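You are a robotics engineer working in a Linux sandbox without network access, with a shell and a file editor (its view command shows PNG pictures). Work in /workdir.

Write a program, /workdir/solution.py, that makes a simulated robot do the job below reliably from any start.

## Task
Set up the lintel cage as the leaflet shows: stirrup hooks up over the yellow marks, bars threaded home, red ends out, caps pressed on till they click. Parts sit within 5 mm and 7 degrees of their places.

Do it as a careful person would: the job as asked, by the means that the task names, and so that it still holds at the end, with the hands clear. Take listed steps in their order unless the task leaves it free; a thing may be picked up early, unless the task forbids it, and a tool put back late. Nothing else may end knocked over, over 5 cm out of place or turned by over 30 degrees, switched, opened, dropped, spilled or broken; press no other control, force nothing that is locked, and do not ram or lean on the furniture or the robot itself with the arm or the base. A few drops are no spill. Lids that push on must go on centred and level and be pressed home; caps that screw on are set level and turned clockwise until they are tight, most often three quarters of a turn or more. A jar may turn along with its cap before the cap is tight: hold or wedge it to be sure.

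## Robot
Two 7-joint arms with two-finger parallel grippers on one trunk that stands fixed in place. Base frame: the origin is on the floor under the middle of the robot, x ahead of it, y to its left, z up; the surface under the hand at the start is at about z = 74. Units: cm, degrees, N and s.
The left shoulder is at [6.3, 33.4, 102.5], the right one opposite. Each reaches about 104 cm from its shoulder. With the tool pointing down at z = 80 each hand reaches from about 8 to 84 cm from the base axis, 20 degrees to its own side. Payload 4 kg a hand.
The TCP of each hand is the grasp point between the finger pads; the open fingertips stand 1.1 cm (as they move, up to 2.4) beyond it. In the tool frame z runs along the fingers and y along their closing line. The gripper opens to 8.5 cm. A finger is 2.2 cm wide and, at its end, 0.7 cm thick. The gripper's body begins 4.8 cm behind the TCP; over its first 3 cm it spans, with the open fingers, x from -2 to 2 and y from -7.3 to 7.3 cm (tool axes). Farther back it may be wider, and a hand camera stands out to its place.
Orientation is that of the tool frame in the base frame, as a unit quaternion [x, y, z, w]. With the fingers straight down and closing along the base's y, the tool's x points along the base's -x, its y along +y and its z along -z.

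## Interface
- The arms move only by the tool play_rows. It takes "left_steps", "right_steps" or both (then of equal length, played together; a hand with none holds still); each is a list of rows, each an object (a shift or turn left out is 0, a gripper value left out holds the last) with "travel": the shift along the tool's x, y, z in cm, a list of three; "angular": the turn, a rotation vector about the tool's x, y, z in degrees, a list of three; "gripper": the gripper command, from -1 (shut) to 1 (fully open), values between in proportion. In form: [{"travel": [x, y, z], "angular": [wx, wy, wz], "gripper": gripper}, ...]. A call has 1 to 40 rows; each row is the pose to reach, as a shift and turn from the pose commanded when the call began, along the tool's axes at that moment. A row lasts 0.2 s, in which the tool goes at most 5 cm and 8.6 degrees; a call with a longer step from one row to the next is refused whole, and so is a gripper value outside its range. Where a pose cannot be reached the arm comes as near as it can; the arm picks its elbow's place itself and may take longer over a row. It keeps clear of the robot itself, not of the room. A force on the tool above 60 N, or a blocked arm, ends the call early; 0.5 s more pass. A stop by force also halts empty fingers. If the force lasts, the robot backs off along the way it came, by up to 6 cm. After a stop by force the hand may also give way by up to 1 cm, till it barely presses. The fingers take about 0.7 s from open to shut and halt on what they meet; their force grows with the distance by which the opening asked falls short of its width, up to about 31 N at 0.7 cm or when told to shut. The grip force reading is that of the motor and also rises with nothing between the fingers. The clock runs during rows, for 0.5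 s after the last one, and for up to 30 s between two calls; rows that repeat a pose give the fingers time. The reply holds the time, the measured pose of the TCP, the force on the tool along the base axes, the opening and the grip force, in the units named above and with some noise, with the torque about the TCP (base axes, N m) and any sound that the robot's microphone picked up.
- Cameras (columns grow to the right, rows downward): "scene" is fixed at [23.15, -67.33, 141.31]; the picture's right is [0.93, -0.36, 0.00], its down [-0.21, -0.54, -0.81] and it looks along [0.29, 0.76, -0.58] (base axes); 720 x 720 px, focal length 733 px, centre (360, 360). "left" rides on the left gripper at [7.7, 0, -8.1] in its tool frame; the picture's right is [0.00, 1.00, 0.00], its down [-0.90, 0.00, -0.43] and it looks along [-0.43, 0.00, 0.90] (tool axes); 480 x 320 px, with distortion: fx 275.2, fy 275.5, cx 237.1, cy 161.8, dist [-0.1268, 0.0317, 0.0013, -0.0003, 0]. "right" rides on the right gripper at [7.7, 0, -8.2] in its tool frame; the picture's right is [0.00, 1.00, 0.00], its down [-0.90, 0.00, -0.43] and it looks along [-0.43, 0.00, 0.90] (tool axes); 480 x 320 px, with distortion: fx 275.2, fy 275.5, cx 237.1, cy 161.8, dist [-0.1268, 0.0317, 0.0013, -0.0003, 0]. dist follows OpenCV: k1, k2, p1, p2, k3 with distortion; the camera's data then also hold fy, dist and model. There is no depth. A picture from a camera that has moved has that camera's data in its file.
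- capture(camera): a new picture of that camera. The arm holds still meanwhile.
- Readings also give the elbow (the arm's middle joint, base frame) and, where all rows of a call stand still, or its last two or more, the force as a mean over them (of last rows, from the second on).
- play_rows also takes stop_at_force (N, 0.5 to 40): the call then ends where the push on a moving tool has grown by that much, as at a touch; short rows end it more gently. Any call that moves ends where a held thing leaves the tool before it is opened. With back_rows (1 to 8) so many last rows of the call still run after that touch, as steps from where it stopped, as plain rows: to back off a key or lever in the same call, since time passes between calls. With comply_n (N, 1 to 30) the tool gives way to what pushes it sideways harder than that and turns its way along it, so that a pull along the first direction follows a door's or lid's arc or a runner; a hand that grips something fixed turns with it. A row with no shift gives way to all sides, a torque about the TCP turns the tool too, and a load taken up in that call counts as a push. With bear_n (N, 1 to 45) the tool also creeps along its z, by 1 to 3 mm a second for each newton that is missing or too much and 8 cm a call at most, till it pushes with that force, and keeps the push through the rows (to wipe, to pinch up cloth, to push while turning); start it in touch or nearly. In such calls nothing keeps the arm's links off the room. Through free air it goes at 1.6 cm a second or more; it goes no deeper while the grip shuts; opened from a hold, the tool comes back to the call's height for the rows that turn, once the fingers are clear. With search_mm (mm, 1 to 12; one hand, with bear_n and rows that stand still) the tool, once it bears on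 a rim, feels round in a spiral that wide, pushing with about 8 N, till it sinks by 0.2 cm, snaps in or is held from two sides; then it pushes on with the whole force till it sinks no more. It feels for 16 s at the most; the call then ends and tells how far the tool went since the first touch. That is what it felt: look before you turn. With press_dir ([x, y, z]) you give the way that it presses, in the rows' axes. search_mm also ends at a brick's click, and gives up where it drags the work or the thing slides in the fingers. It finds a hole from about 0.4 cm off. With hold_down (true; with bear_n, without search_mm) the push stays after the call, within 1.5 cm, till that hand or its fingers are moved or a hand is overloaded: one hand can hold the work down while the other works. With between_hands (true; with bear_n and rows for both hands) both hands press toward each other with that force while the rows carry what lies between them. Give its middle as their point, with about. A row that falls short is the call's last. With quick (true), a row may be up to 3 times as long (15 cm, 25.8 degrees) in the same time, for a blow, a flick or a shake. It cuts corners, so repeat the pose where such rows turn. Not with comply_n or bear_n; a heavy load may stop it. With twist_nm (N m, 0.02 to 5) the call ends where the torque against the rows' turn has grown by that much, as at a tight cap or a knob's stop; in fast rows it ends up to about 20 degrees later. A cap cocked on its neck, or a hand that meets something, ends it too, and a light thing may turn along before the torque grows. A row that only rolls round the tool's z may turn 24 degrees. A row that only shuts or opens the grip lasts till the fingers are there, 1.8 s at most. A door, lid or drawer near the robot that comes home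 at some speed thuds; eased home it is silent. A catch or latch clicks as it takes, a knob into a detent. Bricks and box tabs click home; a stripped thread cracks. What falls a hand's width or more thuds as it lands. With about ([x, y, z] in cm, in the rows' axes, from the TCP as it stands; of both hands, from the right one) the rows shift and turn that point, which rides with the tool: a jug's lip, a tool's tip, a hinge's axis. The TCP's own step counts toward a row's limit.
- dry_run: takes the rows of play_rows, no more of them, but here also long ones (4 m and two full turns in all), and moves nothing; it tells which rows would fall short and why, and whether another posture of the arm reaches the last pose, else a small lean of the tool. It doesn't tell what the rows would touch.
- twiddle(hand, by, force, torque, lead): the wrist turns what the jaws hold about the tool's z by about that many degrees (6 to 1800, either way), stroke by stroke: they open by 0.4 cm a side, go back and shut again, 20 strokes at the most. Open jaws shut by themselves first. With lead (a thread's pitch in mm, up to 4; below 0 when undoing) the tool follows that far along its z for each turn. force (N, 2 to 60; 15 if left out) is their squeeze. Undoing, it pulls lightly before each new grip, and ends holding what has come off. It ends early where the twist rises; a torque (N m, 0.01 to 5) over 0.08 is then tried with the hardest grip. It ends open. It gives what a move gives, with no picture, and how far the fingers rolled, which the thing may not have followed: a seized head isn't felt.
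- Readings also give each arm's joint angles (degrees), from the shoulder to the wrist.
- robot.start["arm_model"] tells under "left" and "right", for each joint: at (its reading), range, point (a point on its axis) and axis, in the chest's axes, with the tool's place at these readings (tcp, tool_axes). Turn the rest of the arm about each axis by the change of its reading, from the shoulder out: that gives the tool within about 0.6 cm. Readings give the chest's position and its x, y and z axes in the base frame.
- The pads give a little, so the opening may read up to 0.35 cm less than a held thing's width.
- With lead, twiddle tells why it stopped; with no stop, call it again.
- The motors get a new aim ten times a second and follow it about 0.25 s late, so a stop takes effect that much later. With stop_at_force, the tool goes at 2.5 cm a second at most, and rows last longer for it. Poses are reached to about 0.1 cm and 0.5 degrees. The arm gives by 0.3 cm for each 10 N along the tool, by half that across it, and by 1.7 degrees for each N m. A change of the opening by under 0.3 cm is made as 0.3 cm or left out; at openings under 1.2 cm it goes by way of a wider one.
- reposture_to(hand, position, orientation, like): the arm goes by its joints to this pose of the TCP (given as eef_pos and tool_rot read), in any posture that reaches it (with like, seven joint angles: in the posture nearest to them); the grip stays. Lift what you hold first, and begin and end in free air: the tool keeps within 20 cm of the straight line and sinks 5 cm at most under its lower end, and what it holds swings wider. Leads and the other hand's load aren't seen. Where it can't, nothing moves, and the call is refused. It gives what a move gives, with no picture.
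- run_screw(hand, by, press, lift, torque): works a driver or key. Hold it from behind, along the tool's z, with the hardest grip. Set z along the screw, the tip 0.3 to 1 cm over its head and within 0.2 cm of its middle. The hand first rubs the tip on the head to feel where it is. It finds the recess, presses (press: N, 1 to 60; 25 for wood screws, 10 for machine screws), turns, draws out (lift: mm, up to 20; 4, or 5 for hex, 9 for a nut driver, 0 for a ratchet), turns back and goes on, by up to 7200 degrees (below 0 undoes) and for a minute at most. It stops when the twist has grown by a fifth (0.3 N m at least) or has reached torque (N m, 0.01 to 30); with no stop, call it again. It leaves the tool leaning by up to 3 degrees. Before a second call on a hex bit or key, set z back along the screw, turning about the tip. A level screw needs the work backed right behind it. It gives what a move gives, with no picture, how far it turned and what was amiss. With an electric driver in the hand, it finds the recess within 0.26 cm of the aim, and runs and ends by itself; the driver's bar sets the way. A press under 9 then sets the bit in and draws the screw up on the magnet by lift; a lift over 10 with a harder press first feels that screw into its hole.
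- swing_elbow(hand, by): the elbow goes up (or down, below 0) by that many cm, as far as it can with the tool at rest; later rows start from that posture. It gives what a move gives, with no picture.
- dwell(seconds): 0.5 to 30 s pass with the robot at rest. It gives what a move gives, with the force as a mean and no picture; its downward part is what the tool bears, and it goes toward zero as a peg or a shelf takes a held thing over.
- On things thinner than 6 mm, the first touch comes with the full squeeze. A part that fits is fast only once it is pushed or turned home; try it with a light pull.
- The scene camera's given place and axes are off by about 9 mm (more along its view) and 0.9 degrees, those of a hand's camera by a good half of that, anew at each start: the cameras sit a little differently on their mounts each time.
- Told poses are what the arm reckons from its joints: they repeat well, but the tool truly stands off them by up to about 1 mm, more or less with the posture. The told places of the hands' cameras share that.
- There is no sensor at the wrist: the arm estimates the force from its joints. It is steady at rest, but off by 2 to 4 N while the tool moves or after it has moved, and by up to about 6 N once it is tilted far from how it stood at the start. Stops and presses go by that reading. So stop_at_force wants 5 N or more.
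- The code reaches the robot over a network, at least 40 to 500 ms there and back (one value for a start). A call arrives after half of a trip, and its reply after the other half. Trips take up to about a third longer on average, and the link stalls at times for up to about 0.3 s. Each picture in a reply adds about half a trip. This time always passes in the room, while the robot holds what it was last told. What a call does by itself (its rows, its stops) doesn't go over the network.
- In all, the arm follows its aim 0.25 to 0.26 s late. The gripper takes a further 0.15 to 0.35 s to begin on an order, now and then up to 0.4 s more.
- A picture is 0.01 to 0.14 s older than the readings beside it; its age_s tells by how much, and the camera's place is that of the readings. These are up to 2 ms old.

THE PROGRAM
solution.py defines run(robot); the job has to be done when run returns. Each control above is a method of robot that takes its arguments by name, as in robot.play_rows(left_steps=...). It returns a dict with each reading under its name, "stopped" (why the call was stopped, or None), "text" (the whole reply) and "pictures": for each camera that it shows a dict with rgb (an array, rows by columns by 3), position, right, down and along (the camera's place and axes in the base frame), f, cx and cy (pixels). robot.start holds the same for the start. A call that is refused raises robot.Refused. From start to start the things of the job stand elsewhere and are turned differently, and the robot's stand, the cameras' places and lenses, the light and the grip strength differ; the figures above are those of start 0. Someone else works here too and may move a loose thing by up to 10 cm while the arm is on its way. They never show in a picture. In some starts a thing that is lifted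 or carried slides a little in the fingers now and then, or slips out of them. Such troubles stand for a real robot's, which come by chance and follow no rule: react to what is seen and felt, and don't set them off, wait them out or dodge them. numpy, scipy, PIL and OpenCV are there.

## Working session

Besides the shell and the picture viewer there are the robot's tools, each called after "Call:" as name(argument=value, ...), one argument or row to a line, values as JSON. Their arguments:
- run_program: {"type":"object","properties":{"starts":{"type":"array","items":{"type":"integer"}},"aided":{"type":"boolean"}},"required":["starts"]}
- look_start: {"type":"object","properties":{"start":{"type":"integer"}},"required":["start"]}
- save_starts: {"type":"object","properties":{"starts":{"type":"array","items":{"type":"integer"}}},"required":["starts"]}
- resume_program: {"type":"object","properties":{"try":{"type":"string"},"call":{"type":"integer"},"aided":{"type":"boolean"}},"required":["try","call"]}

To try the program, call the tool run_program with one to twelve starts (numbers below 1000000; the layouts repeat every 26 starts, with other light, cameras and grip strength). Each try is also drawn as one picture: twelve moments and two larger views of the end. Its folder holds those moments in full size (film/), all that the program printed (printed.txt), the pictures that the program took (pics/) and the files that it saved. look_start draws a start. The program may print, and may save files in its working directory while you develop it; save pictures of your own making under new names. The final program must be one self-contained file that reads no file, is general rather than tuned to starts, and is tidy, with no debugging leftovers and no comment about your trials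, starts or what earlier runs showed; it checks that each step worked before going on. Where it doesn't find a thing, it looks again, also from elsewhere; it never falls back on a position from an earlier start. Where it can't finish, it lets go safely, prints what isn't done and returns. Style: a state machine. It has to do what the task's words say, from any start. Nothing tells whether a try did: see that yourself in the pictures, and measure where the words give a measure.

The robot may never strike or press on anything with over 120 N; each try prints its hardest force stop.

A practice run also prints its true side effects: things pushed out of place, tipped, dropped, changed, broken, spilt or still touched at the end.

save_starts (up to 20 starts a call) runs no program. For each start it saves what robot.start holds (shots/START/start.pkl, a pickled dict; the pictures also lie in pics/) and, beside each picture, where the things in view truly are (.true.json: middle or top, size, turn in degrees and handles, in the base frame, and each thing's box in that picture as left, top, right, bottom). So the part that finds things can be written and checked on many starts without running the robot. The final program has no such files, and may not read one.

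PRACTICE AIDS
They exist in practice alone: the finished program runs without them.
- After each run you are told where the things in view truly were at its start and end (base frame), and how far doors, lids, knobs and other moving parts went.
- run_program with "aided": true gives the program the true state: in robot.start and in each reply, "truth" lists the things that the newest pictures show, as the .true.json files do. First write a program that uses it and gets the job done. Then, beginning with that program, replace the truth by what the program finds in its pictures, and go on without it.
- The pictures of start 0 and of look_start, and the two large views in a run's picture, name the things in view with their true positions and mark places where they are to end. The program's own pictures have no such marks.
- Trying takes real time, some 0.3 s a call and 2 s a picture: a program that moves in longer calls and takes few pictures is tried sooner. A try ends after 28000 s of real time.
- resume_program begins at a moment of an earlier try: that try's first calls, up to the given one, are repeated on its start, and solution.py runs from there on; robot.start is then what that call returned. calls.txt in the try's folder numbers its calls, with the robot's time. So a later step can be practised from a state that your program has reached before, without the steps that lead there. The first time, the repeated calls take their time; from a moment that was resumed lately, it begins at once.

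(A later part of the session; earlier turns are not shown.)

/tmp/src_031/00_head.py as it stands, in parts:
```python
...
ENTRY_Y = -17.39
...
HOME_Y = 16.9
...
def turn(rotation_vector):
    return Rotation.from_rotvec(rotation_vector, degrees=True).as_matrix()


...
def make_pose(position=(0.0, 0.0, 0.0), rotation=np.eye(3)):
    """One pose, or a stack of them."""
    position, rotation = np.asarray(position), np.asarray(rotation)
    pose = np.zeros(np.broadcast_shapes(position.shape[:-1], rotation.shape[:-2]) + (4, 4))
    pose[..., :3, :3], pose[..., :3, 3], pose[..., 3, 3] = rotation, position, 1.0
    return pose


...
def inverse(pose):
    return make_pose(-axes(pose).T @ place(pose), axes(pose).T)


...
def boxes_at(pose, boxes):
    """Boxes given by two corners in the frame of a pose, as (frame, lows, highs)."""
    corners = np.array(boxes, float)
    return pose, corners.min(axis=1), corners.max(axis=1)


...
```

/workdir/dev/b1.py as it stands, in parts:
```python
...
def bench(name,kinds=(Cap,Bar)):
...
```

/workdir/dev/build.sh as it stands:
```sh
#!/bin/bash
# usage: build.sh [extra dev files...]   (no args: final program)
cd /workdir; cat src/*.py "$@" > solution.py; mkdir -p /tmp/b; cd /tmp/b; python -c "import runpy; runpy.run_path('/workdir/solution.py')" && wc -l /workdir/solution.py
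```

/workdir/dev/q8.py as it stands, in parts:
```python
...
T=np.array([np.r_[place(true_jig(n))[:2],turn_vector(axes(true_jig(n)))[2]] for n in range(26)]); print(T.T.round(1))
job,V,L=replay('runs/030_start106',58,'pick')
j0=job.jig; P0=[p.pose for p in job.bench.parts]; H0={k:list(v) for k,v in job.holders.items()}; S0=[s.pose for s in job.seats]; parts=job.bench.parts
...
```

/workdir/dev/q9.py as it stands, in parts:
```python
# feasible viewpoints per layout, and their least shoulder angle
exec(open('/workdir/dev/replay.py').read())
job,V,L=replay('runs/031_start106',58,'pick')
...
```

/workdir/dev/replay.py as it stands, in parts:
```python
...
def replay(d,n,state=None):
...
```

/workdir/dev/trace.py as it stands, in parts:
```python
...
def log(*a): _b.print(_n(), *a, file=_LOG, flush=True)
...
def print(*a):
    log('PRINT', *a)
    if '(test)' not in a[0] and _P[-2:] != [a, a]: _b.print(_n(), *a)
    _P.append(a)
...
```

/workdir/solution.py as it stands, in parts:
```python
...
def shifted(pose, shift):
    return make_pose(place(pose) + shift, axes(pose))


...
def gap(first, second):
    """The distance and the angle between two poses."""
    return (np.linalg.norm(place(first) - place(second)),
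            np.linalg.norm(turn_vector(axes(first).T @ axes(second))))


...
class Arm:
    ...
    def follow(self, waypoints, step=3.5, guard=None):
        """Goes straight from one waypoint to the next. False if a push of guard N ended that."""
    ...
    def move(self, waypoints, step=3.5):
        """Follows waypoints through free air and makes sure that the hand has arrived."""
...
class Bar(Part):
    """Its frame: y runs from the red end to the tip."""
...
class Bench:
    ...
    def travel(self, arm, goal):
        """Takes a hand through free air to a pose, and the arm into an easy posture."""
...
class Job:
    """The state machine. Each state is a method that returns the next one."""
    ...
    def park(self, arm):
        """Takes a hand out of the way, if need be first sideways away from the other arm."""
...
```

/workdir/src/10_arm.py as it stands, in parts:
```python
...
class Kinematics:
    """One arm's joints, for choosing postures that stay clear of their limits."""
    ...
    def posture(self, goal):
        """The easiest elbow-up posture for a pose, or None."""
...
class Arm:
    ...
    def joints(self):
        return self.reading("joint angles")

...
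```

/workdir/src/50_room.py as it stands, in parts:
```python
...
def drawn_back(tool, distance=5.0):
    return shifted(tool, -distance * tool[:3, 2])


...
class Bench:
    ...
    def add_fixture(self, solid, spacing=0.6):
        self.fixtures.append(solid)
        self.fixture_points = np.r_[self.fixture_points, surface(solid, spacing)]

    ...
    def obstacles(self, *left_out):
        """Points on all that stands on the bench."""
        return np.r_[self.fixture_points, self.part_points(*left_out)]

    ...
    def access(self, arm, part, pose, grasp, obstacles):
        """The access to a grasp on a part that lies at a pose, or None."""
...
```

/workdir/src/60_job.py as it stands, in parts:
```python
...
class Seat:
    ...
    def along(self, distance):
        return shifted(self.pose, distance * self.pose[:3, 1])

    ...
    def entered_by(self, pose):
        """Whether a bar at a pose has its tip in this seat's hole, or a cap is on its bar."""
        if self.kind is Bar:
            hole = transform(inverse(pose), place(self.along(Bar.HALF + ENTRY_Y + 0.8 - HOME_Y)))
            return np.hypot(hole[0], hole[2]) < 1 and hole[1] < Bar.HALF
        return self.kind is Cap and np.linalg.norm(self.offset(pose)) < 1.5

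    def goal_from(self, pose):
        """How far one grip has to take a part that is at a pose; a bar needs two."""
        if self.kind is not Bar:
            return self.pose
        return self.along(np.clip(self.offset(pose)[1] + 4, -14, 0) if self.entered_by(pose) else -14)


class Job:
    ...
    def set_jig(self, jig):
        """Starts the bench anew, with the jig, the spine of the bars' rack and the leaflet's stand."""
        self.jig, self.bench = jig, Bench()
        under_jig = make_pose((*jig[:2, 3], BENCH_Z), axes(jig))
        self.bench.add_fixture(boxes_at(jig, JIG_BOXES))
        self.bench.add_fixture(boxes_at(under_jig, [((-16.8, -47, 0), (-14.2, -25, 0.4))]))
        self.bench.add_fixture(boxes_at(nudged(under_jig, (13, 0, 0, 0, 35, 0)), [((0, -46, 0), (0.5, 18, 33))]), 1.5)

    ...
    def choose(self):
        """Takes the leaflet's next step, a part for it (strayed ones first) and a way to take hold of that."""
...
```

```bash
cd /workdir && cat > dev/q10.py <<'EOF'
# nominal plan at given layouts: joints of pick / put
exec(open('/workdir/dev/replay.py').read())
import sys
job,V,L=replay('runs/030_start106',58,'pick')
def old(self, joints):
    if joints is None: return np.inf
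    margins = np.minimum(joints - self.limits[:, 0], self.limits[:, 1] - joints)
    margins = np.r_[margins, abs(joints[5]) + 5]
    if margins.min() < 10: return np.inf
    return (joints[self.SWIVEL] / 60) ** 2 + (np.maximum(0, 35 - margins) ** 2).sum() / 150
if 'old' in sys.argv: Kinematics.strain=old
print(job.right.kinematics.limits.T)
j0=job.jig; P0=[p.pose for p in job.bench.parts]; H0={k:list(v) for k,v in job.holders.items()}; S0=[s.pose for s in job.seats]; parts=job.bench.parts
for x,y,a in [(54.9,30.5,2.8),(56.8,17.7,.6),(57,16,-6),(59.5,21.4,-.7)]:
    j=make_pose((x,y,77.5),turn(a*Z)); M=j@inverse(j0); job.set_jig(j); self=job.bench; self.parts=parts
    for p,q in zip(parts,P0): p.pose=M@q
    for s,q in zip(job.seats,S0): s.pose=M@q; s.tries=0; s.part=None
    job.holders={k:[M@h for h in v] for k,v in H0.items()}
    for k,hs in job.holders.items():
        for h in hs: self.add_fixture(boxes_at(h,k.HOLDER))
    print(x,y,a)
    try:
      while job.choose() is not None:
        goal=job.seat.pose if job.seat.entered_by(job.part.pose) else job.seat.goal_from(job.part.pose)
        put=self.put(job.arm,job.part,job.access.grasp,[goal],self.obstacles(job.part)); k=job.arm.kinematics
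        if job.seat.kind is Bar and not job.seat.entered_by(job.part.pose):
            rd=job.seat.along(ENTRY_Y-1.8-HOME_Y)@job.access.grasp.tool
            print('  ',job.seat.name,job.access.grasp.firm,*[None if t is None or k.posture(t) is None else k.posture(t).round().astype(int) for t in (job.access.tool,rd,put and put.tool, put and drawn_back(put.tool))])
        job.part.pose=goal
        if goal is job.seat.pose: job.seat.part=job.part
    except Setback as e: print(e)
EOF
python dev/q10.py old
```

```text
[[-175. -126. -175.    2. -175. -117. -175.]
 [ 175.  126.  175.  145.  175.  117.  175.]]
54.9 30.5 2.8
   lower far bar True [  9  44   0 111 -58  36 -45] [  5  51   0  84 -40  51 -65] [ 26  56   0  71 -39  47 -88] [ 24  52   0  72 -37  51 -89]
   lower near bar True [ 10  42   0 119 -65  33 -37] [  5  46   0  98 -45  45 -57] [ 29  50   0  85 -45  39 -82] [ 27  45   0  87 -42  43 -84]
   upper far bar True [ 11  40   0 126 -74  31 -27] [  5  44   0  81 -35  60 -73] [ 26  50   0  68 -34  55 -95] [ 24  46   0  67 -33  59 -96]
   upper near bar True [ 12  39   0 133 -85  30 -16] [  5  37   0  95 -38  54 -67] [ 29  43   0  82 -38  47 -92] [ 27  39   0  82 -35  52 -93]
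56.8 17.7 0.6
   lower far bar True [ -8  44   0 111 -49  41 -39] [ -9  51   0  84 -36  57 -57] [ 14  52   0  81 -42  47 -74] [ 12  48   0  81 -39  52 -76]
   lower near bar True [ -9  42   0 119 -54  37 -31] [-10  46   0  97 -40  50 -50] [ 16  47   0  95 -48  40 -67] [ 13  41   0  95 -44  45 -70]
   upper far bar True [-10  40   0 127 -60  35 -23] [ -9  44   0  80 -33  65 -64] [ 14  45   0  78 -36  55 -83] [ 12  41   0  77 -34  61 -84]
   upper near bar True [-11  39   0 134 -67  32 -14] [-10  37   0  94 -35  59 -58] [ 16  38   0  92 -40  48 -78] [ 13  34   0  91 -37  54 -80]
57 16 -6
   lower far bar True [-10  41   0 123 -62  35 -29] [-12  46   0  98 -42  49 -53] [ 13  48   0  92 -47  40 -72] [ 11  43   0  92 -43  44 -75]
   lower near bar True [-10  39   0 131 -70  32 -18] [-13  41   0 110 -47  43 -44] [ 16  43   0 104 -56  34 -64] [ 13  37   0 105 -50  38 -69]
   upper far bar False [ 40  39   0 114  20  43  27] [23 42  0 78 19 71 54] None None
   upper near bar False [  59   39   20  120    2   38 -139] [  26   36    0   91   19   65 -131] None None
59.5 21.4 -0.7
   lower far bar True [ -2  45   0 109 -52  39 -43] [ -5  52   0  81 -37  55 -62] [ 17  55   0  74 -40  48 -81] [ 15  50   0  75 -37  52 -83]
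   lower near bar True [ -3  42   0 117 -58  36 -36] [ -5  46   0  96 -41  49 -54] [ 19  49   0  89 -46  41 -75] [ 17  44   0  89 -42  45 -77]
   upper far bar True [ -3  41   0 125 -65  34 -27] [ -5  45   0  78 -34  64 -69] [ 17  48   0  71 -35  56 -89] [ 15  45   0  70 -33  61 -90]
   upper near bar True [ -3  39   0 132 -73  31 -17] [ -5  38   0  93 -36  58 -63] [ 19  41   0  86 -39  49 -85] [ 17  37   0  85 -36  54 -87]
```

```bash
cd /workdir && cat dev/trace.py dev/rec.py dev/sum.py dev/lg.sh dev/lf.sh; cat dev/off.py
```

```text
# ---- development trace ----
import builtins as _b, time as _t
np.set_printoptions(suppress=True, precision=2, linewidth=220)
_LOG = open('log.txt', 'w'); _J = [None]
def _n(): return len(_J[0].link.robot.log) - 1
def log(*a): _b.print(_n(), *a, file=_LOG, flush=True)
_P = []
def print(*a):
    log('PRINT', *a)
    if '(test)' not in a[0] and _P[-2:] != [a, a]: _b.print(_n(), *a)
    _P.append(a)
def _d(a, b):
    d = inverse(a) @ b; return np.r_[place(d), turn_vector(axes(d))]
def _inJ(p): return _d(_J[0].jig, p)
def _err(kind, p):
    T = [t for t in _J[0].link.readings.get('truth', []) if kind.NAME in t['name']]
    if not T: return ''
    t = min(T, key=lambda t: np.linalg.norm(t['centre'] - place(p)))
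    return 'err', rotate(inverse(_J[0].jig), place(p) - t['centre']), t['tilt']
def _wrap(cls, name, after=None, before=None):
    f = getattr(cls, name)
    def g(s, *a, **k):
        b = before(s, *a, **k) if before else None
        r = f(s, *a, **k)
        if after: after(s, r, b, *a, **k)
        return r
    g.__name__ = name; setattr(cls, name, g)
_wrap(Job, '__init__', lambda s, *a: _J.__setitem__(0, s))
for _s in 'find_jig measure_jig survey pick lift withdraw set_down lay_down seat_stirrup thread_bar press_cap verify recover finish'.split():
    _wrap(Job, _s, before=lambda s, _s=_s: log('==', _s, s.seat and s.seat.name, 't', s.link.readings['time'], 'cpu', round(_t.process_time())))
_S = []
_fit = fit
def fit(*a, **k):
    r = _fit(*a, **k); _S.append(round(float(r[1]), 2)); return r
_cal = calibrate
def calibrate(j, v):
    r = _cal(j, v); log('cal', place(r[0]), turn_vector(axes(r[0])), np.array(r[1]), _J[0].left.mount, _J[0].right.mount)
    _pickle.dump((r[0], _J[0].left.mount, _J[0].right.mount, _J[0].left.tint, _J[0].right.tint), open('cal.pkl', 'wb')); return r
_spot = spot_jig
def spot_jig(v):
    r = _spot(v); log('spot', round(r[0], 2)); return r
_search = search
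def search(kind, count, views, *a):
    r = _search(kind, count, views, *a); log('search', kind.NAME, count, len(r), 'views', len(views)); return r
_wrap(Job, 'locate', lambda s, r, b, part, *a, **k: log('  locate', part.NAME, _S, _inJ(part.pose), 'moved', _d(b, part.pose), *_err(part, part.pose)), lambda s, part, *a, **k: (_S.clear(), part.pose)[1])
_wrap(Job, 'measure_load', lambda s, r, b, *a, **k: log('  load', [max(_S)], len(_S), 'change', _d(inverse(b), inverse(s.arm.grasp.tool)), *_err(s.part, s.arm.load_pose)), lambda s, *a, **k: (_S.clear(), s.arm.grasp.tool)[1])
_wrap(Job, 'let_go', before=lambda s, *a, **k: log('  let go', _inJ(s.arm.load_pose), 'F', rotate(inverse(s.jig), s.arm.force), *_err(s.part, s.arm.load_pose)))
_wrap(Bench, 'pick', lambda s, r, b, arm, part, g, goals=(): (not r or not r.grasp.firm) and log('  plan', len(g), len(goals), 'cpu', round(_t.process_time() - b, 1), *(r and (np.array([r.grasp.cost, r.cost, r.opening]), place(r.grasp.tool), r.tool[:3, 2]) or [None])), lambda *a: _t.process_time())
_wrap(Link, 'call', lambda s, r, b, c, **k: (r.get('stopped') or r.get('heard')) and log('  !', (r.get('stopped') or '')[:60], r.get('heard'), 'F', _J[0].arm.force))


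# ---- development recorder ----
import pickle as _pickle, traceback as _tb, sys as _sys
class _Rec:
    def __init__(s, r): s._r = r; s.start = r.start; s.Refused = r.Refused; s.log = [('start', {}, r.start)]
    def __getattr__(s, n):
        def f(**kw):
            try: r = getattr(s._r, n)(**kw)
            except s.Refused as e:
                s.log.append((n, kw, {'refused': str(e)})); raise
            s.log.append((n, kw, r)); return r
        return f
_run = run
def run(robot):
    r = _Rec(robot)
    try: _run(r)
    finally: _pickle.dump(r.log, open('rec.pkl', 'wb'))
# sum.py run_prefix : statistics out of the trace logs
import sys,glob,re,numpy as np,collections
np.set_printoptions(suppress=True, precision=2, linewidth=190)
S=collections.defaultdict(list); F=[]
for d in sorted(sum((glob.glob(f'/workdir/runs/{p}*') for p in sys.argv[1:]),[])):
    st=None; f=[]
    for l in open(d+'/log.txt'):
        w=l.split(); A=[np.array(x.replace(',',' ').split(),float) for x in re.findall(r'\[([-\d\s.,e]*)\]',l)] if w[1] in('locate','load','!','cal') else None
        if w[1]=='==': st=w[2]; kind=[k for k in('stirrup','bar','cap','None') if k in w[3:]][0]
        if w[1]=='locate': S[st,w[2]].append((A[0].max(),d[-11:],w[0],*(A[3] if len(A)>3 else [0,0,0])))
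        if w[1]=='load': S['load',kind].append((A[0].max(),d[-11:],w[0],*(A[2] if len(A)>2 else [0,0,0])))
        if w[1]=='!' and 'snap' in l: f.append(round(np.linalg.norm(A[-1])))
        if w[1]=='spot': f.append(w[2])
        if w[1]=='cal' and len(A[2])>1: f.append((len(A[2]),float(A[2].min())))
    print(d[14:],f,'laydowns',open(d+'/log.txt').read().count('== lay_down'))
for k,v in sorted(S.items()):
    v.sort(); E=np.array([x[3:] for x in v]); print(k,len(v),'median',v[len(v)//2][0],'low',[(float(x[0]),*x[1:3]) for x in v[:3]],'err90',np.percentile(np.abs(E),90,axis=0))
#!/bin/bash
# lg.sh run_dir from to : the notable lines of a trace log
awk -v a=${2:-0} -v b=${3:-99999} '$1>=a && $1<=b' /workdir/runs/$1/log.txt | grep -v "locate stirrup.*err.* [0-2]$" | grep -v "== recover\|== survey\|== verify\|(test)\|search [a-z]* 0 0\|plan [0-9]* 1 .*None" | sed 's/array//g; s/moved \[[^]]*\]//; s/  */ /g; s/ t [0-9.]* cpu [0-9]*//' | cut -c1-170
#!/bin/bash
/workdir/dev/lg.sh "$@" | grep -v "locate cap.* \[ *8\.[0-9]* -[0-9.]* -[01].* 90$" | grep -v "locate bar.*\[ *-\(9\|13\|17\|21\)\.[0-9]* -3[56]\.[0-9]* -1\..* 90$" | grep -v "search [a-z]* 1 1\|snap" | sed 's/stopped in row \([0-9]*\) (right hand): the force on the tool change.*None/guard \1/' | cut -c1-140
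# offline helpers: loads src/*.py into this namespace
import glob, pickle, json, time, sys, os
sys.path.insert(0,'/workdir/dev')
from mont import montage
for _f in sorted(glob.glob('/workdir/src/*.py')): exec(compile(open(_f).read(),_f,'exec'))
np.set_printoptions(suppress=True, precision=2, linewidth=190)
REF = np.array([[40.0,30.7],[40,25.7],[40,20.7],[40,15.7],[39.9,10.7],[35.9,-18.1],[39.8,-18.1],[43.8,-18.2],[47.9,-18.2],[65.9,-11.2],[65.9,-19],[65.8,-26.8],[65.8,-34.6]])
def layout(n):
    th={}
    for c in ['scene','left','right']:
        for t in json.load(open(f'/workdir/shots/{n%26}/pics/000_{c}.true.json'))['things']: th[(t['name'],tuple(t['centre']))]=t
    return [t for nm in ['lintel stirrup','red-ended bar','mushroom cap'] for k,t in th.items() if k[0]==nm]
def true_jig(n):
    P=np.array([t['centre'][:2] for t in layout(n)]); a=REF-REF.mean(0); b=P-P.mean(0)
    th=np.degrees(np.arctan2((a[:,0]*b[:,1]-a[:,1]*b[:,0]).sum(),(a*b).sum()))
    return make_pose(np.r_[P.mean(0)+turn(th*Z)[:2,:2]@([57.48,17.72]-REF.mean(0)),77.5],turn((th-.17)*Z))
TRACE=lambda *a:None
def diff(a,b):
    d=inverse(a)@b; return np.r_[place(d),turn_vector(axes(d))]
class FakeRobot:
    Refused=RuntimeError
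    def __init__(s,start): s.start=start
def pair(link):
    a={h:Arm(link,h) for h in('left','right')}; a['left'].other,a['right'].other=a['right'],a['left']; return a
def load(d):
    """views of a recorded run, each with .i (call index) and .truth"""
    L=pickle.load(open(d+'/rec.pkl','rb')); link=Link(FakeRobot(L[0][2])); arms=pair(link); V=[]
    for i,(n,kw,r) in enumerate(L):
        if 'time' in r: link.readings=r
        if n=='capture' and kw['camera']!='scene':
            v=View(r['pictures'][kw['camera']],arms[kw['camera']]); v.i=i; v.truth=r.get('truth') or link.readings.get('truth'); v.readings=link.readings; V.append(v)
    return L,arms,V
def bgr(v,sc=1): return cv2.resize(np.ascontiguousarray(v.rgb[...,::-1].astype(np.uint8)),None,fx=sc,fy=sc,interpolation=cv2.INTER_CUBIC)
def dots(im,v,P,sc=1,col=(0,255,0),r=1):
    uv,ok=v.project(P)
    for u in uv[ok]: cv2.circle(im,tuple(np.round((u+.5)*sc-.5).astype(int)),r,col,-1)
    return im
def d1(d):
    """a d1.py data run: calibrated views in groups"""
    L,A,V=load(d); side=''.join(v.arm.side[0] for v in V)
    a=side.index('l'); b=side.index('r',a); c=side.index('l',b)
    f=d+'/cal.pkl'
    if not os.path.exists(f):
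        v0=View(L[0][2]['pictures']['left'],pair(Link(FakeRobot(L[0][2])))['left']); jig,_=calibrate(spot_jig(v0)[1],[v0])
        jig,m=calibrate(jig,V[a:c]); pickle.dump((jig,A['left'].mount,A['right'].mount),open(f,'wb'))
    jig,A['left'].mount,A['right'].mount=pickle.load(open(f,'rb'))
    e=side.index('r',c+18)
    for arm in A.values(): arm.tint=np.median([v.tint for v in V[a:c] if v.arm is arm],0)
    return dict(L=L,A=A,V=V,jig=jig,zone=V[:a],left=V[a:b],right=V[b:c],s0=V[c:c+8],s1=V[c+8:c+16],s2=V[c+16:c+18],drop=V[c+18:e-1],obs=V[e-1],bar=V[e:e+4],cap=V[e+4:e+8],zone2=V[e+8:],n=int(d.split('start')[1]))
D1=sorted(glob.glob('/workdir/runs/012_*'))+['/workdir/runs/011_start2']
def crop(v,p,kind,half=4,size=300,layer=None):
    u=v.project(place(p))[0]; s=275/np.linalg.norm(place(p)-place(v.pose)); k=size/(2*half*s); M=np.array([[k,0,size/2-k*u[0]],[0,k,size/2-k*u[1]]])
    im=cv2.warpAffine(bgr(v) if layer is None else g8(v.layers[layer],0,130),M,(size,size),flags=cv2.INTER_CUBIC)
    for q in v.project(kind.outline(transform(inverse(p),place(v.pose))).at(p).points)[0]: cv2.circle(im,tuple(np.round(M@np.r_[q,1]).astype(int)),1,(255,255,255) if layer is not None else (255,0,0),-1)
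    return im
def g8(a,lo,hi): return cv2.applyColorMap(np.clip((a-lo)/(hi-lo)*255,0,255).astype(np.uint8),cv2.COLORMAP_TURBO)
```

Call:
run_program(
  starts=[200,201,202,203,204,205,206,207,208,209],
)

```text
start 200: the program ran to its end; ended at 784 s after 364 calls; force stops 0; side effects: none; picture: runs/034_start200/film.png
truly, at the start (base frame, cm): lintel stirrup middle [51.4, 30.1, 80.3], turned -96.0 degrees; lintel stirrup middle [50.9, 25.2, 80.3], turned -96.0 degrees; lintel stirrup middle [50.3, 20.2, 80.3], turned -96.0 degrees; lintel stirrup middle [49.8, 15.2, 80.3], turned -96.0 degrees; lintel stirrup middle [49.3, 10.2, 80.3], turned -96.0 degrees; red-ended bar middle [42.4, -18.1, 76.1], turned 174.0 degrees; red-ended bar middle [46.2, -18.5, 76.1], turned -6.0 degrees; red-ended bar middle [50.2, -18.9, 76.1], turned -6.0 degrees; red-ended bar middle [54.3, -19.3, 76.1], turned 174.0 degrees; mushroom cap middle [72.9, -14.2, 76.4], turned 170.0 degrees; mushroom cap middle [72.1, -21.9, 76.4], turned 170.0 degrees; mushroom cap middle [71.3, -29.7, 76.4], turned 170.0 degrees; mushroom cap middle [70.5, -37.5, 76.4], turned 170.0 degrees
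truly, at the end (base frame, cm): lintel stirrup middle [68.6, 26.3, 83.0], turned -96.0 degrees; lintel stirrup middle [68.0, 21.0, 83.0], turned 84.0 degrees; lintel stirrup middle [67.5, 15.4, 83.0], turned -96.0 degrees; lintel stirrup middle [66.8, 9.9, 83.0], turned 84.0 degrees; lintel stirrup middle [66.4, 4.5, 83.0], turned -96.0 degrees; red-ended bar middle [64.0, 13.1, 87.0], turned 174.0 degrees; red-ended bar middle [70.3, 12.5, 87.0], turned -6.0 degrees; red-ended bar middle [64.0, 13.1, 78.8], turned -6.0 degrees; red-ended bar middle [70.3, 12.5, 78.8], turned 174.0 degrees; mushroom cap middle [62.1, -5.7, 87.0], turned -5.0 degrees; mushroom cap middle [68.3, -6.3, 87.0], turned 173.0 degrees; mushroom cap middle [62.1, -5.7, 78.8], turned 173.0 degrees; mushroom cap middle [68.3, -6.3, 78.8], turned -6.0 degrees
The cage is set up.

start 201: the program ran to its end; ended at 654 s after 368 calls; force stops 0; side effects: none; picture: runs/034_start201/film.png
truly, at the start (base frame, cm): lintel stirrup middle [46.3, 30.0, 80.3], turned -91.0 degrees; lintel stirrup middle [46.2, 25.0, 80.3], turned -91.0 degrees; lintel stirrup middle [46.1, 20.0, 80.3], turned -91.0 degrees; lintel stirrup middle [45.9, 15.0, 80.3], turned -91.0 degrees; lintel stirrup middle [45.8, 10.0, 80.3], turned -91.0 degrees; red-ended bar middle [41.3, -18.8, 76.1], turned 179.0 degrees; red-ended bar middle [45.1, -18.9, 76.1], turned -1.0 degrees; red-ended bar middle [49.1, -18.9, 76.1], turned -1.0 degrees; red-ended bar middle [53.3, -19.0, 76.1], turned 179.0 degrees; mushroom cap middle [71.4, -12.4, 76.4], turned 175.0 degrees; mushroom cap middle [71.2, -20.2, 76.4], turned 175.0 degrees; mushroom cap middle [71.0, -28.0, 76.4], turned 175.0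 degrees; mushroom cap middle [70.9, -35.8, 76.4], turned 175.0 degrees
truly, at the end (base frame, cm): lintel stirrup middle [63.6, 27.9, 83.0], turned -91.0 degrees; lintel stirrup middle [63.6, 22.4, 83.0], turned 89.0 degrees; lintel stirrup middle [63.6, 16.9, 83.0], turned -91.0 degrees; lintel stirrup middle [63.3, 11.1, 83.0], turned 89.0 degrees; lintel stirrup middle [63.3, 5.7, 83.0], turned -90.0 degrees; red-ended bar middle [60.3, 14.1, 87.0], turned 179.0 degrees; red-ended bar middle [66.5, 14.0, 87.0], turned -1.0 degrees; red-ended bar middle [60.3, 14.1, 78.8], turned -1.0 degrees; red-ended bar middle [66.5, 14.0, 78.8], turned 179.0 degrees; mushroom cap middle [59.9, -4.8, 87.0], turned -1.0 degrees; mushroom cap middle [66.1, -4.9, 87.0], turned 179.0 degrees; mushroom cap middle [59.9, -4.8, 78.8], turned 2.0 degrees; mushroom cap middle [66.1, -4.9, 78.8], turned 178.0 degrees
The cage is set up.

start 202: the program ran to its end; ended at 652 s after 366 calls; force stops 0; side effects: none; picture: runs/034_start202/film.png
truly, at the start (base frame, cm): lintel stirrup middle [39.1, 30.5, 80.3], turned -89.0 degrees; lintel stirrup middle [39.2, 25.5, 80.3], turned -89.0 degrees; lintel stirrup middle [39.2, 20.5, 80.3], turned -89.0 degrees; lintel stirrup middle [39.3, 15.5, 80.3], turned -89.0 degrees; lintel stirrup middle [39.3, 10.5, 80.3], turned -89.0 degrees; red-ended bar middle [35.7, -18.4, 76.1], turned -179.0 degrees; red-ended bar middle [39.5, -18.4, 76.1], turned 1.0 degrees; red-ended bar middle [43.5, -18.3, 76.1], turned 1.0 degrees; red-ended bar middle [47.7, -18.3, 76.1], turned -179.0 degrees; mushroom cap middle [65.5, -11.0, 76.4], turned 176.0 degrees; mushroom cap middle [65.6, -18.8, 76.4], turned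 176.0 degrees; mushroom cap middle [65.7, -26.6, 76.4], turned 176.0 degrees; mushroom cap middle [65.8, -34.4, 76.4], turned 176.0 degrees
truly, at the end (base frame, cm): lintel stirrup middle [56.6, 29.0, 83.0], turned -89.0 degrees; lintel stirrup middle [56.7, 23.2, 83.0], turned 91.0 degrees; lintel stirrup middle [56.8, 18.0, 83.0], turned -89.0 degrees; lintel stirrup middle [56.7, 12.2, 83.0], turned 91.0 degrees; lintel stirrup middle [56.9, 7.0, 83.0], turned -89.0 degrees; red-ended bar middle [53.7, 15.1, 87.0], turned -179.0 degrees; red-ended bar middle [59.9, 15.1, 87.0], turned 1.0 degrees; red-ended bar middle [53.7, 15.1, 78.8], turned 1.0 degrees; red-ended bar middle [59.9, 15.1, 78.8], turned -179.0 degrees; mushroom cap middle [53.8, -3.8, 87.0], turned -180.0 degrees; mushroom cap middle [60.1, -3.7, 87.0], turned -180.0 degrees; mushroom cap middle [53.9, -3.8, 78.8], turned 3.0 degrees; mushroom cap middle [60.1, -3.7, 78.8], turned 126.0 degrees
The cage is set up.

start 203: the program ran to its end; ended at 718 s after 369 calls; force stops 0; side effects: none; picture: runs/034_start203/film.png
truly, at the start (base frame, cm): lintel stirrup middle [40.4, 40.8, 80.3], turned -88.0 degrees; lintel stirrup middle [40.6, 35.8, 80.3], turned -88.0 degrees; lintel stirrup middle [40.8, 30.8, 80.3], turned -88.0 degrees; lintel stirrup middle [41.0, 25.8, 80.3], turned -88.0 degrees; lintel stirrup middle [41.2, 20.8, 80.3], turned -88.0 degrees; red-ended bar middle [38.6, -8.2, 76.1], turned -178.0 degrees; red-ended bar middle [42.4, -8.0, 76.1], turned 2.0 degrees; red-ended bar middle [46.4, -7.9, 76.1], turned 2.0 degrees; red-ended bar middle [50.6, -7.7, 76.1], turned -178.0 degrees; mushroom cap middle [68.2, 0.1, 76.4],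 turned 178.0 degrees; mushroom cap middle [68.5, -7.7, 76.4], turned 178.0 degrees; mushroom cap middle [68.8, -15.4, 76.4], turned 178.0 degrees; mushroom cap middle [69.2, -23.2, 76.4], turned 178.0 degrees
truly, at the end (base frame, cm): lintel stirrup middle [57.8, 39.8, 83.0], turned -88.0 degrees; lintel stirrup middle [58.1, 34.1, 83.0], turned 92.0 degrees; lintel stirrup middle [58.5, 28.8, 83.0], turned -88.0 degrees; lintel stirrup middle [58.6, 23.1, 83.0], turned 92.0 degrees; lintel stirrup middle [59.0, 17.6, 83.0], turned -88.0 degrees; red-ended bar middle [55.4, 25.9, 87.0], turned -178.0 degrees; red-ended bar middle [61.7, 26.1, 87.0], turned 2.0 degrees; red-ended bar middle [55.4, 25.8, 78.8], turned 2.0 degrees; red-ended bar middle [61.7, 26.1, 78.8], turned -178.0 degrees; mushroom cap middle [56.2, 7.0, 87.0], turned -179.0 degrees; mushroom cap middle [62.5, 7.2, 87.0], turned -178.0 degrees; mushroom cap middle [56.2, 7.0, 78.8], turned -178.0 degrees; mushroom cap middle [62.5, 7.3, 78.8], turned -178.0 degrees
The cage is set up.

start 204: the program ran to its end; ended at 728 s after 358 calls; force stops 0; side effects: none; picture: runs/034_start204/film.png
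truly, at the start (base frame, cm): lintel stirrup middle [47.9, 31.1, 80.3], turned -89.0 degrees; lintel stirrup middle [48.0, 26.1, 80.3], turned -89.0 degrees; lintel stirrup middle [48.1, 21.1, 80.3], turned -89.0 degrees; lintel stirrup middle [48.2, 16.1, 80.3], turned -89.0 degrees; lintel stirrup middle [48.3, 11.1, 80.3], turned -89.0 degrees; red-ended bar middle [44.9, -17.8, 76.1], turned -179.0 degrees; red-ended bar middle [48.7, -17.8, 76.1], turned 1.0 degrees; red-ended bar middle [52.7, -17.7, 76.1], turned 1.0 degrees; red-ended bar middle [56.9, -17.6, 76.1], turned -179.0 degrees; mushroom cap middle [74.7, -10.2, 76.4], turned 177.0 degrees; mushroom cap middle [74.8, -18.0, 76.4], turned 177.0 degrees; mushroom cap middle [75.0, -25.8, 76.4], turned 177.0 degrees; mushroom cap middle [75.1, -33.6, 76.4], turned 177.0 degrees
truly, at the end (base frame, cm): lintel stirrup middle [65.5, 29.7, 83.0], turned -89.0 degrees; lintel stirrup middle [65.6, 23.9, 83.0], turned 91.0 degrees; lintel stirrup middle [65.7, 18.7, 83.0], turned -89.0 degrees; lintel stirrup middle [65.9, 13.1, 83.0], turned 90.0 degrees; lintel stirrup middle [65.9, 7.6, 83.0], turned -90.0 degrees; red-ended bar middle [62.6, 15.8, 87.0], turned -179.0 degrees; red-ended bar middle [68.8, 15.9, 87.0], turned 1.0 degrees; red-ended bar middle [62.6, 15.8, 78.8], turned 1.0 degrees; red-ended bar middle [68.8, 15.9, 78.8], turned -179.0 degrees; mushroom cap middle [62.9, -3.1, 87.0], turned -180.0 degrees; mushroom cap middle [69.2, -3.0, 87.0], turned 2.0 degrees; mushroom cap middle [62.9, -3.1, 78.8], turned 28.0 degrees; mushroom cap middle [69.2, -3.0, 78.8], turned 150.0 degrees
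The cage is set up.

start 205: the program ran to its end; ended at 633 s after 355 calls; force stops 0; side effects: none; picture: runs/034_start205/film.png
truly, at the start (base frame, cm): lintel stirrup middle [41.1, 41.9, 80.3], turned -85.0 degrees; lintel stirrup middle [41.6, 37.0, 80.3], turned -85.0 degrees; lintel stirrup middle [42.0, 32.0, 80.3], turned -85.0 degrees; lintel stirrup middle [42.5, 27.0, 80.3], turned -85.0 degrees; lintel stirrup middle [43.0, 22.0, 80.3], turned -85.0 degrees; red-ended bar middle [41.8, -7.1, 76.1], turned -175.0 degrees; red-ended bar middle [45.6, -6.7, 76.1], turned 5.0 degrees; red-ended bar middle [49.6, -6.4, 76.1], turned 5.0 degrees; red-ended bar middle [53.8, -6.0, 76.1], turned -175.0 degrees; mushroom cap middle [70.9, 2.8, 76.4], turned -179.0 degrees; mushroom cap middle [71.7, -5.0, 76.4], turned -179.0 degrees; mushroom cap middle [72.4, -12.8, 76.4], turned -179.0 degrees; mushroom cap middle [73.1, -20.5, 76.4], turned -179.0 degrees
truly, at the end (base frame, cm): lintel stirrup middle [58.7, 41.9, 83.0], turned -85.0 degrees; lintel stirrup middle [59.3, 36.1, 83.0], turned 95.0 degrees; lintel stirrup middle [59.8, 30.9, 83.0], turned -84.0 degrees; lintel stirrup middle [60.2, 25.2, 83.0], turned 95.0 degrees; lintel stirrup middle [60.9, 19.9, 83.0], turned -84.0 degrees; red-ended bar middle [56.9, 27.8, 87.0], turned -175.0 degrees; red-ended bar middle [63.1, 28.4, 87.0], turned 5.0 degrees; red-ended bar middle [56.9, 27.8, 78.8], turned 5.0 degrees; red-ended bar middle [63.1, 28.4, 78.8], turned -175.0 degrees; mushroom cap middle [58.6, 9.0, 87.0], turned 6.0 degrees; mushroom cap middle [64.9, 9.6, 87.0], turned -175.0 degrees; mushroom cap middle [58.7, 9.0, 78.8], turned -175.0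 degrees; mushroom cap middle [64.9, 9.6, 78.8], turned 6.0 degrees
The cage is set up.

start 206: the program ran to its end; ended at 740 s after 368 calls; force stops 0; side effects: none; picture: runs/034_start206/film.png
truly, at the start (base frame, cm): lintel stirrup middle [48.9, 31.9, 80.3], turned -90.0 degrees; lintel stirrup middle [48.9, 26.9, 80.3], turned -90.0 degrees; lintel stirrup middle [48.9, 21.9, 80.3], turned -90.0 degrees; lintel stirrup middle [48.9, 16.9, 80.3], turned -90.0 degrees; lintel stirrup middle [48.9, 11.9, 80.3], turned -90.0 degrees; red-ended bar middle [45.1, -17.0, 76.1], turned -180.0 degrees; red-ended bar middle [48.9, -16.9, 76.1], turned 0.0 degrees; red-ended bar middle [52.9, -16.9, 76.1], turned 0.0 degrees; red-ended bar middle [57.1, -16.9, 76.1], turned -180.0 degrees; mushroom cap middle [75.0, -9.8, 76.4], turned 176.0 degrees; mushroom cap middle [75.0, -17.6, 76.4], turned 176.0 degrees; mushroom cap middle [75.1, -25.4, 76.4], turned 176.0 degrees; mushroom cap middle [75.1, -33.2, 76.4], turned 176.0 degrees
truly, at the end (base frame, cm): lintel stirrup middle [66.3, 30.3, 83.0], turned -90.0 degrees; lintel stirrup middle [66.4, 24.5, 83.0], turned 90.0 degrees; lintel stirrup middle [66.5, 19.3, 83.0], turned -90.0 degrees; lintel stirrup middle [66.4, 13.7, 83.0], turned 90.0 degrees; lintel stirrup middle [66.6, 8.2, 83.0], turned -90.0 degrees; red-ended bar middle [63.3, 16.4, 87.0], turned -180.0 degrees; red-ended bar middle [69.5, 16.4, 87.0], turned 0.0 degrees; red-ended bar middle [63.3, 16.4, 78.8], turned 0.0 degrees; red-ended bar middle [69.5, 16.4, 78.8], turned -180.0 degrees; mushroom cap middle [63.4, -2.5, 87.0], turned 180.0 degrees; mushroom cap middle [69.6, -2.5, 87.0], turned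 177.0 degrees; mushroom cap middle [63.3, -2.5, 78.8], turned 178.0 degrees; mushroom cap middle [69.6, -2.5, 78.8], turned 3.0 degrees
The cage is set up.

start 207: the program ran to its end; ended at 801 s after 396 calls; force stops 0; side effects: none; picture: runs/034_start207/film.png
truly, at the start (base frame, cm): lintel stirrup middle [36.8, 42.6, 80.3], turned -87.0 degrees; lintel stirrup middle [37.0, 37.6, 80.3], turned -87.0 degrees; lintel stirrup middle [37.2, 32.6, 80.3], turned -87.0 degrees; lintel stirrup middle [37.5, 27.6, 80.3], turned -87.0 degrees; lintel stirrup middle [37.7, 22.6, 80.3], turned -87.0 degrees; red-ended bar middle [35.2, -6.4, 76.1], turned -177.0 degrees; red-ended bar middle [39.0, -6.2, 76.1], turned 3.0 degrees; red-ended bar middle [43.0, -6.0, 76.1], turned 3.0 degrees; red-ended bar middle [47.2, -5.8, 76.1], turned -177.0 degrees; mushroom cap middle [64.7, 2.1, 76.4], turned 179.0 degrees; mushroom cap middle [65.1, -5.7, 76.4], turned 179.0 degrees; mushroom cap middle [65.5, -13.5, 76.4], turned 179.0 degrees; mushroom cap middle [65.8, -21.3, 76.4], turned 179.0 degrees
truly, at the end (base frame, cm): lintel stirrup middle [54.3, 41.7, 83.0], turned -87.0 degrees; lintel stirrup middle [54.7, 36.2, 83.0], turned 93.0 degrees; lintel stirrup middle [54.9, 30.6, 83.0], turned -86.0 degrees; lintel stirrup middle [55.1, 25.2, 83.0], turned 93.0 degrees; lintel stirrup middle [55.5, 19.7, 83.0], turned -87.0 degrees; red-ended bar middle [51.8, 27.7, 87.0], turned -177.0 degrees; red-ended bar middle [58.1, 28.0, 87.0], turned 3.0 degrees; red-ended bar middle [51.9, 27.7, 78.8], turned 3.0 degrees; red-ended bar middle [58.1, 28.0, 78.8], turned -177.0 degrees; mushroom cap middle [52.7, 8.9, 87.0], turned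 62.0 degrees; mushroom cap middle [59.0, 9.1, 87.0], turned -179.0 degrees; mushroom cap middle [52.8, 8.9, 78.8], turned -178.0 degrees; mushroom cap middle [59.0, 9.1, 78.8], turned 3.0 degrees
thread_bar: stopped in row 3 (right hand): the held thing left the tool
The cage is set up.

start 208: the program ran to its end; ended at 771 s after 354 calls; force stops 0; side effects: none; picture: runs/034_start208/film.png
truly, at the start (base frame, cm): lintel stirrup middle [49.1, 39.3, 80.3], turned -96.0 degrees; lintel stirrup middle [48.6, 34.4, 80.3], turned -96.0 degrees; lintel stirrup middle [48.0, 29.4, 80.3], turned -96.0 degrees; lintel stirrup middle [47.5, 24.4, 80.3], turned -96.0 degrees; lintel stirrup middle [46.9, 19.5, 80.3], turned -96.0 degrees; red-ended bar middle [39.8, -8.8, 76.1], turned 174.0 degrees; red-ended bar middle [43.6, -9.2, 76.1], turned -6.0 degrees; red-ended bar middle [47.5, -9.7, 76.1], turned -6.0 degrees; red-ended bar middle [51.7, -10.2, 76.1], turned 174.0 degrees; mushroom cap middle [70.3, -5.2, 76.4], turned 169.0 degrees; mushroom cap middle [69.4, -12.9, 76.4], turned 169.0 degrees; mushroom cap middle [68.5, -20.7, 76.4], turned 169.0 degrees; mushroom cap middle [67.7, -28.4, 76.4], turned 169.0 degrees
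truly, at the end (base frame, cm): lintel stirrup middle [66.3, 35.7, 83.0], turned -96.0 degrees; lintel stirrup middle [65.7, 29.9, 83.0], turned 84.0 degrees; lintel stirrup middle [65.1, 24.7, 83.0], turned -96.0 degrees; lintel stirrup middle [64.4, 19.0, 83.0], turned 84.0 degrees; lintel stirrup middle [64.0, 13.8, 83.0], turned -96.0 degrees; red-ended bar middle [61.7, 22.2, 87.0], turned 174.0 degrees; red-ended bar middle [67.9, 21.5, 87.0], turned -6.0 degrees; red-ended bar middle [61.7, 22.2, 78.8], turned -6.0 degrees; red-ended bar middle [67.9, 21.5, 78.8], turned 174.0 degrees; mushroom cap middle [59.5, 3.5, 87.0], turned -3.0 degrees; mushroom cap middle [65.8, 2.7, 87.0], turned 173.0 degrees; mushroom cap middle [59.6, 3.4, 78.8], turned 173.0 degrees; mushroom cap middle [65.7, 2.8, 78.8], turned 173.0 degrees
The cage is set up.

start 209: the program ran to its end; ended at 784 s after 387 calls; force stops 0; side effects: none; picture: runs/034_start209/film.png
truly, at the start (base frame, cm): lintel stirrup middle [44.6, 37.9, 80.3], turned -92.0 degrees; lintel stirrup middle [44.5, 32.9, 80.3], turned -92.0 degrees; lintel stirrup middle [44.3, 27.9, 80.3], turned -92.0 degrees; lintel stirrup middle [44.1, 22.9, 80.3], turned -92.0 degrees; lintel stirrup middle [43.9, 17.9, 80.3], turned -92.0 degrees; red-ended bar middle [39.0, -10.9, 76.1], turned 178.0 degrees; red-ended bar middle [42.8, -11.0, 76.1], turned -2.0 degrees; red-ended bar middle [46.8, -11.1, 76.1], turned -2.0 degrees; red-ended bar middle [51.0, -11.3, 76.1], turned 178.0 degrees; mushroom cap middle [69.1, -4.9, 76.4], turned 174.0 degrees; mushroom cap middle [68.9, -12.7, 76.4], turned 174.0 degrees; mushroom cap middle [68.6, -20.5, 76.4], turned 174.0 degrees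; mushroom cap middle [68.3, -28.3, 76.4], turned 174.0 degrees
truly, at the end (base frame, cm): lintel stirrup middle [62.1, 35.5, 83.0], turned -92.0 degrees; lintel stirrup middle [61.8, 29.8, 83.0], turned 88.0 degrees; lintel stirrup middle [61.6, 24.3, 83.0], turned -92.0 degrees; lintel stirrup middle [61.4, 18.8, 83.0], turned 88.0 degrees; lintel stirrup middle [61.4, 13.5, 83.0], turned -92.0 degrees; red-ended bar middle [58.4, 21.8, 87.0], turned 178.0 degrees; red-ended bar middle [64.7, 21.6, 87.0], turned -2.0 degrees; red-ended bar middle [58.5, 21.8, 78.8], turned -2.0 degrees; red-ended bar middle [64.7, 21.6, 78.8], turned 178.0 degrees; mushroom cap middle [57.8, 2.9, 87.0], turned -1.0 degrees; mushroom cap middle [64.0, 2.7, 87.0], turned 177.0 degrees; mushroom cap middle [57.8, 2.9, 78.8], turned 178.0 degrees; mushroom cap middle [64.0, 2.7, 78.8], turned -2.0 degrees
thread_bar: stopped in row 5 (right hand): the held thing left the tool
The cage is set up.
```

View /workdir/runs/034_start207/film.png

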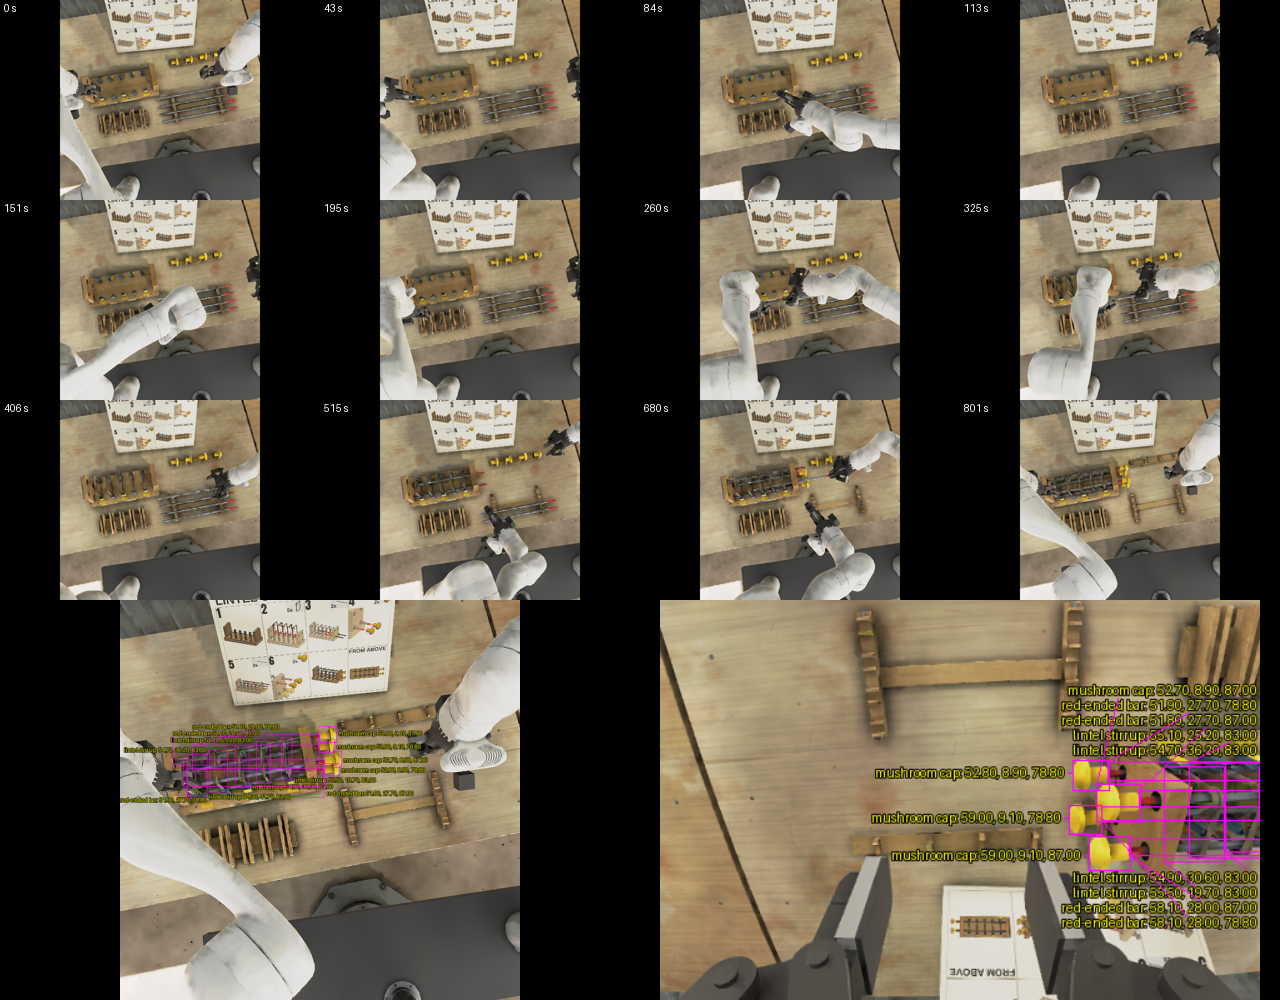

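```bash
cd /workdir; ls runs/034_start207 runs/034_start207/film; cat runs/034_start207/printed.txt; grep -n "left the tool" -B3 -A6 runs/034_start207/calls.txt | cut -c1-200
```

```text
runs/034_start207:
calls.txt
film
film.png
pics
printed.txt
solution.py

runs/034_start207/film:
00_0s.png
01_43s.png
02_84s.png
03_113s.png
04_151s.png
05_195s.png
06_260s.png
07_325s.png
08_406s.png
09_515s.png
10_680s.png
11_801s.png
thread_bar: stopped in row 3 (right hand): the held thing left the tool
The cage is set up.
```

```bash
cd /workdir && cp solution.py /tmp/solution_034.py && rm -rf /tmp/src_034 && cp -r src /tmp/src_034 && cat > dev/near.py <<'EOF'

# ---- development: how far the elbow bends; then bars only, with a smaller elbow range ----
_mj = Job.measure_jig
def measure_jig(s):
    r = _mj(s)
    s.seats = [seat for seat in s.seats if seat.kind is Bar]
    s.park(s.left); a = s.right
    t = s.jig @ make_pose((-17.5, -35.9, 6)) @ Bar.FIRM_GRASPS[0].tool
    s.bench.travel(a, shifted(t, 12 * Z)); a.move([t])
    for k in range(1, 18):
        try: a.follow([shifted(t, -k * X)], 1.0)
        except Setback as e:
            log('elbow', k, e); break
        log('elbow', k, a.joints, np.array(gap(a.pose, shifted(t, -k * X))))
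    a.follow([t]); a.move([shifted(t, 12 * Z)])
    a.kinematics.limits[3, 1] = 134
    return r
Job.measure_jig = measure_jig
EOF
dev/build.sh dev/trace.py dev/near.py dev/rec.py
```

```text
2056 /workdir/solution.py
```

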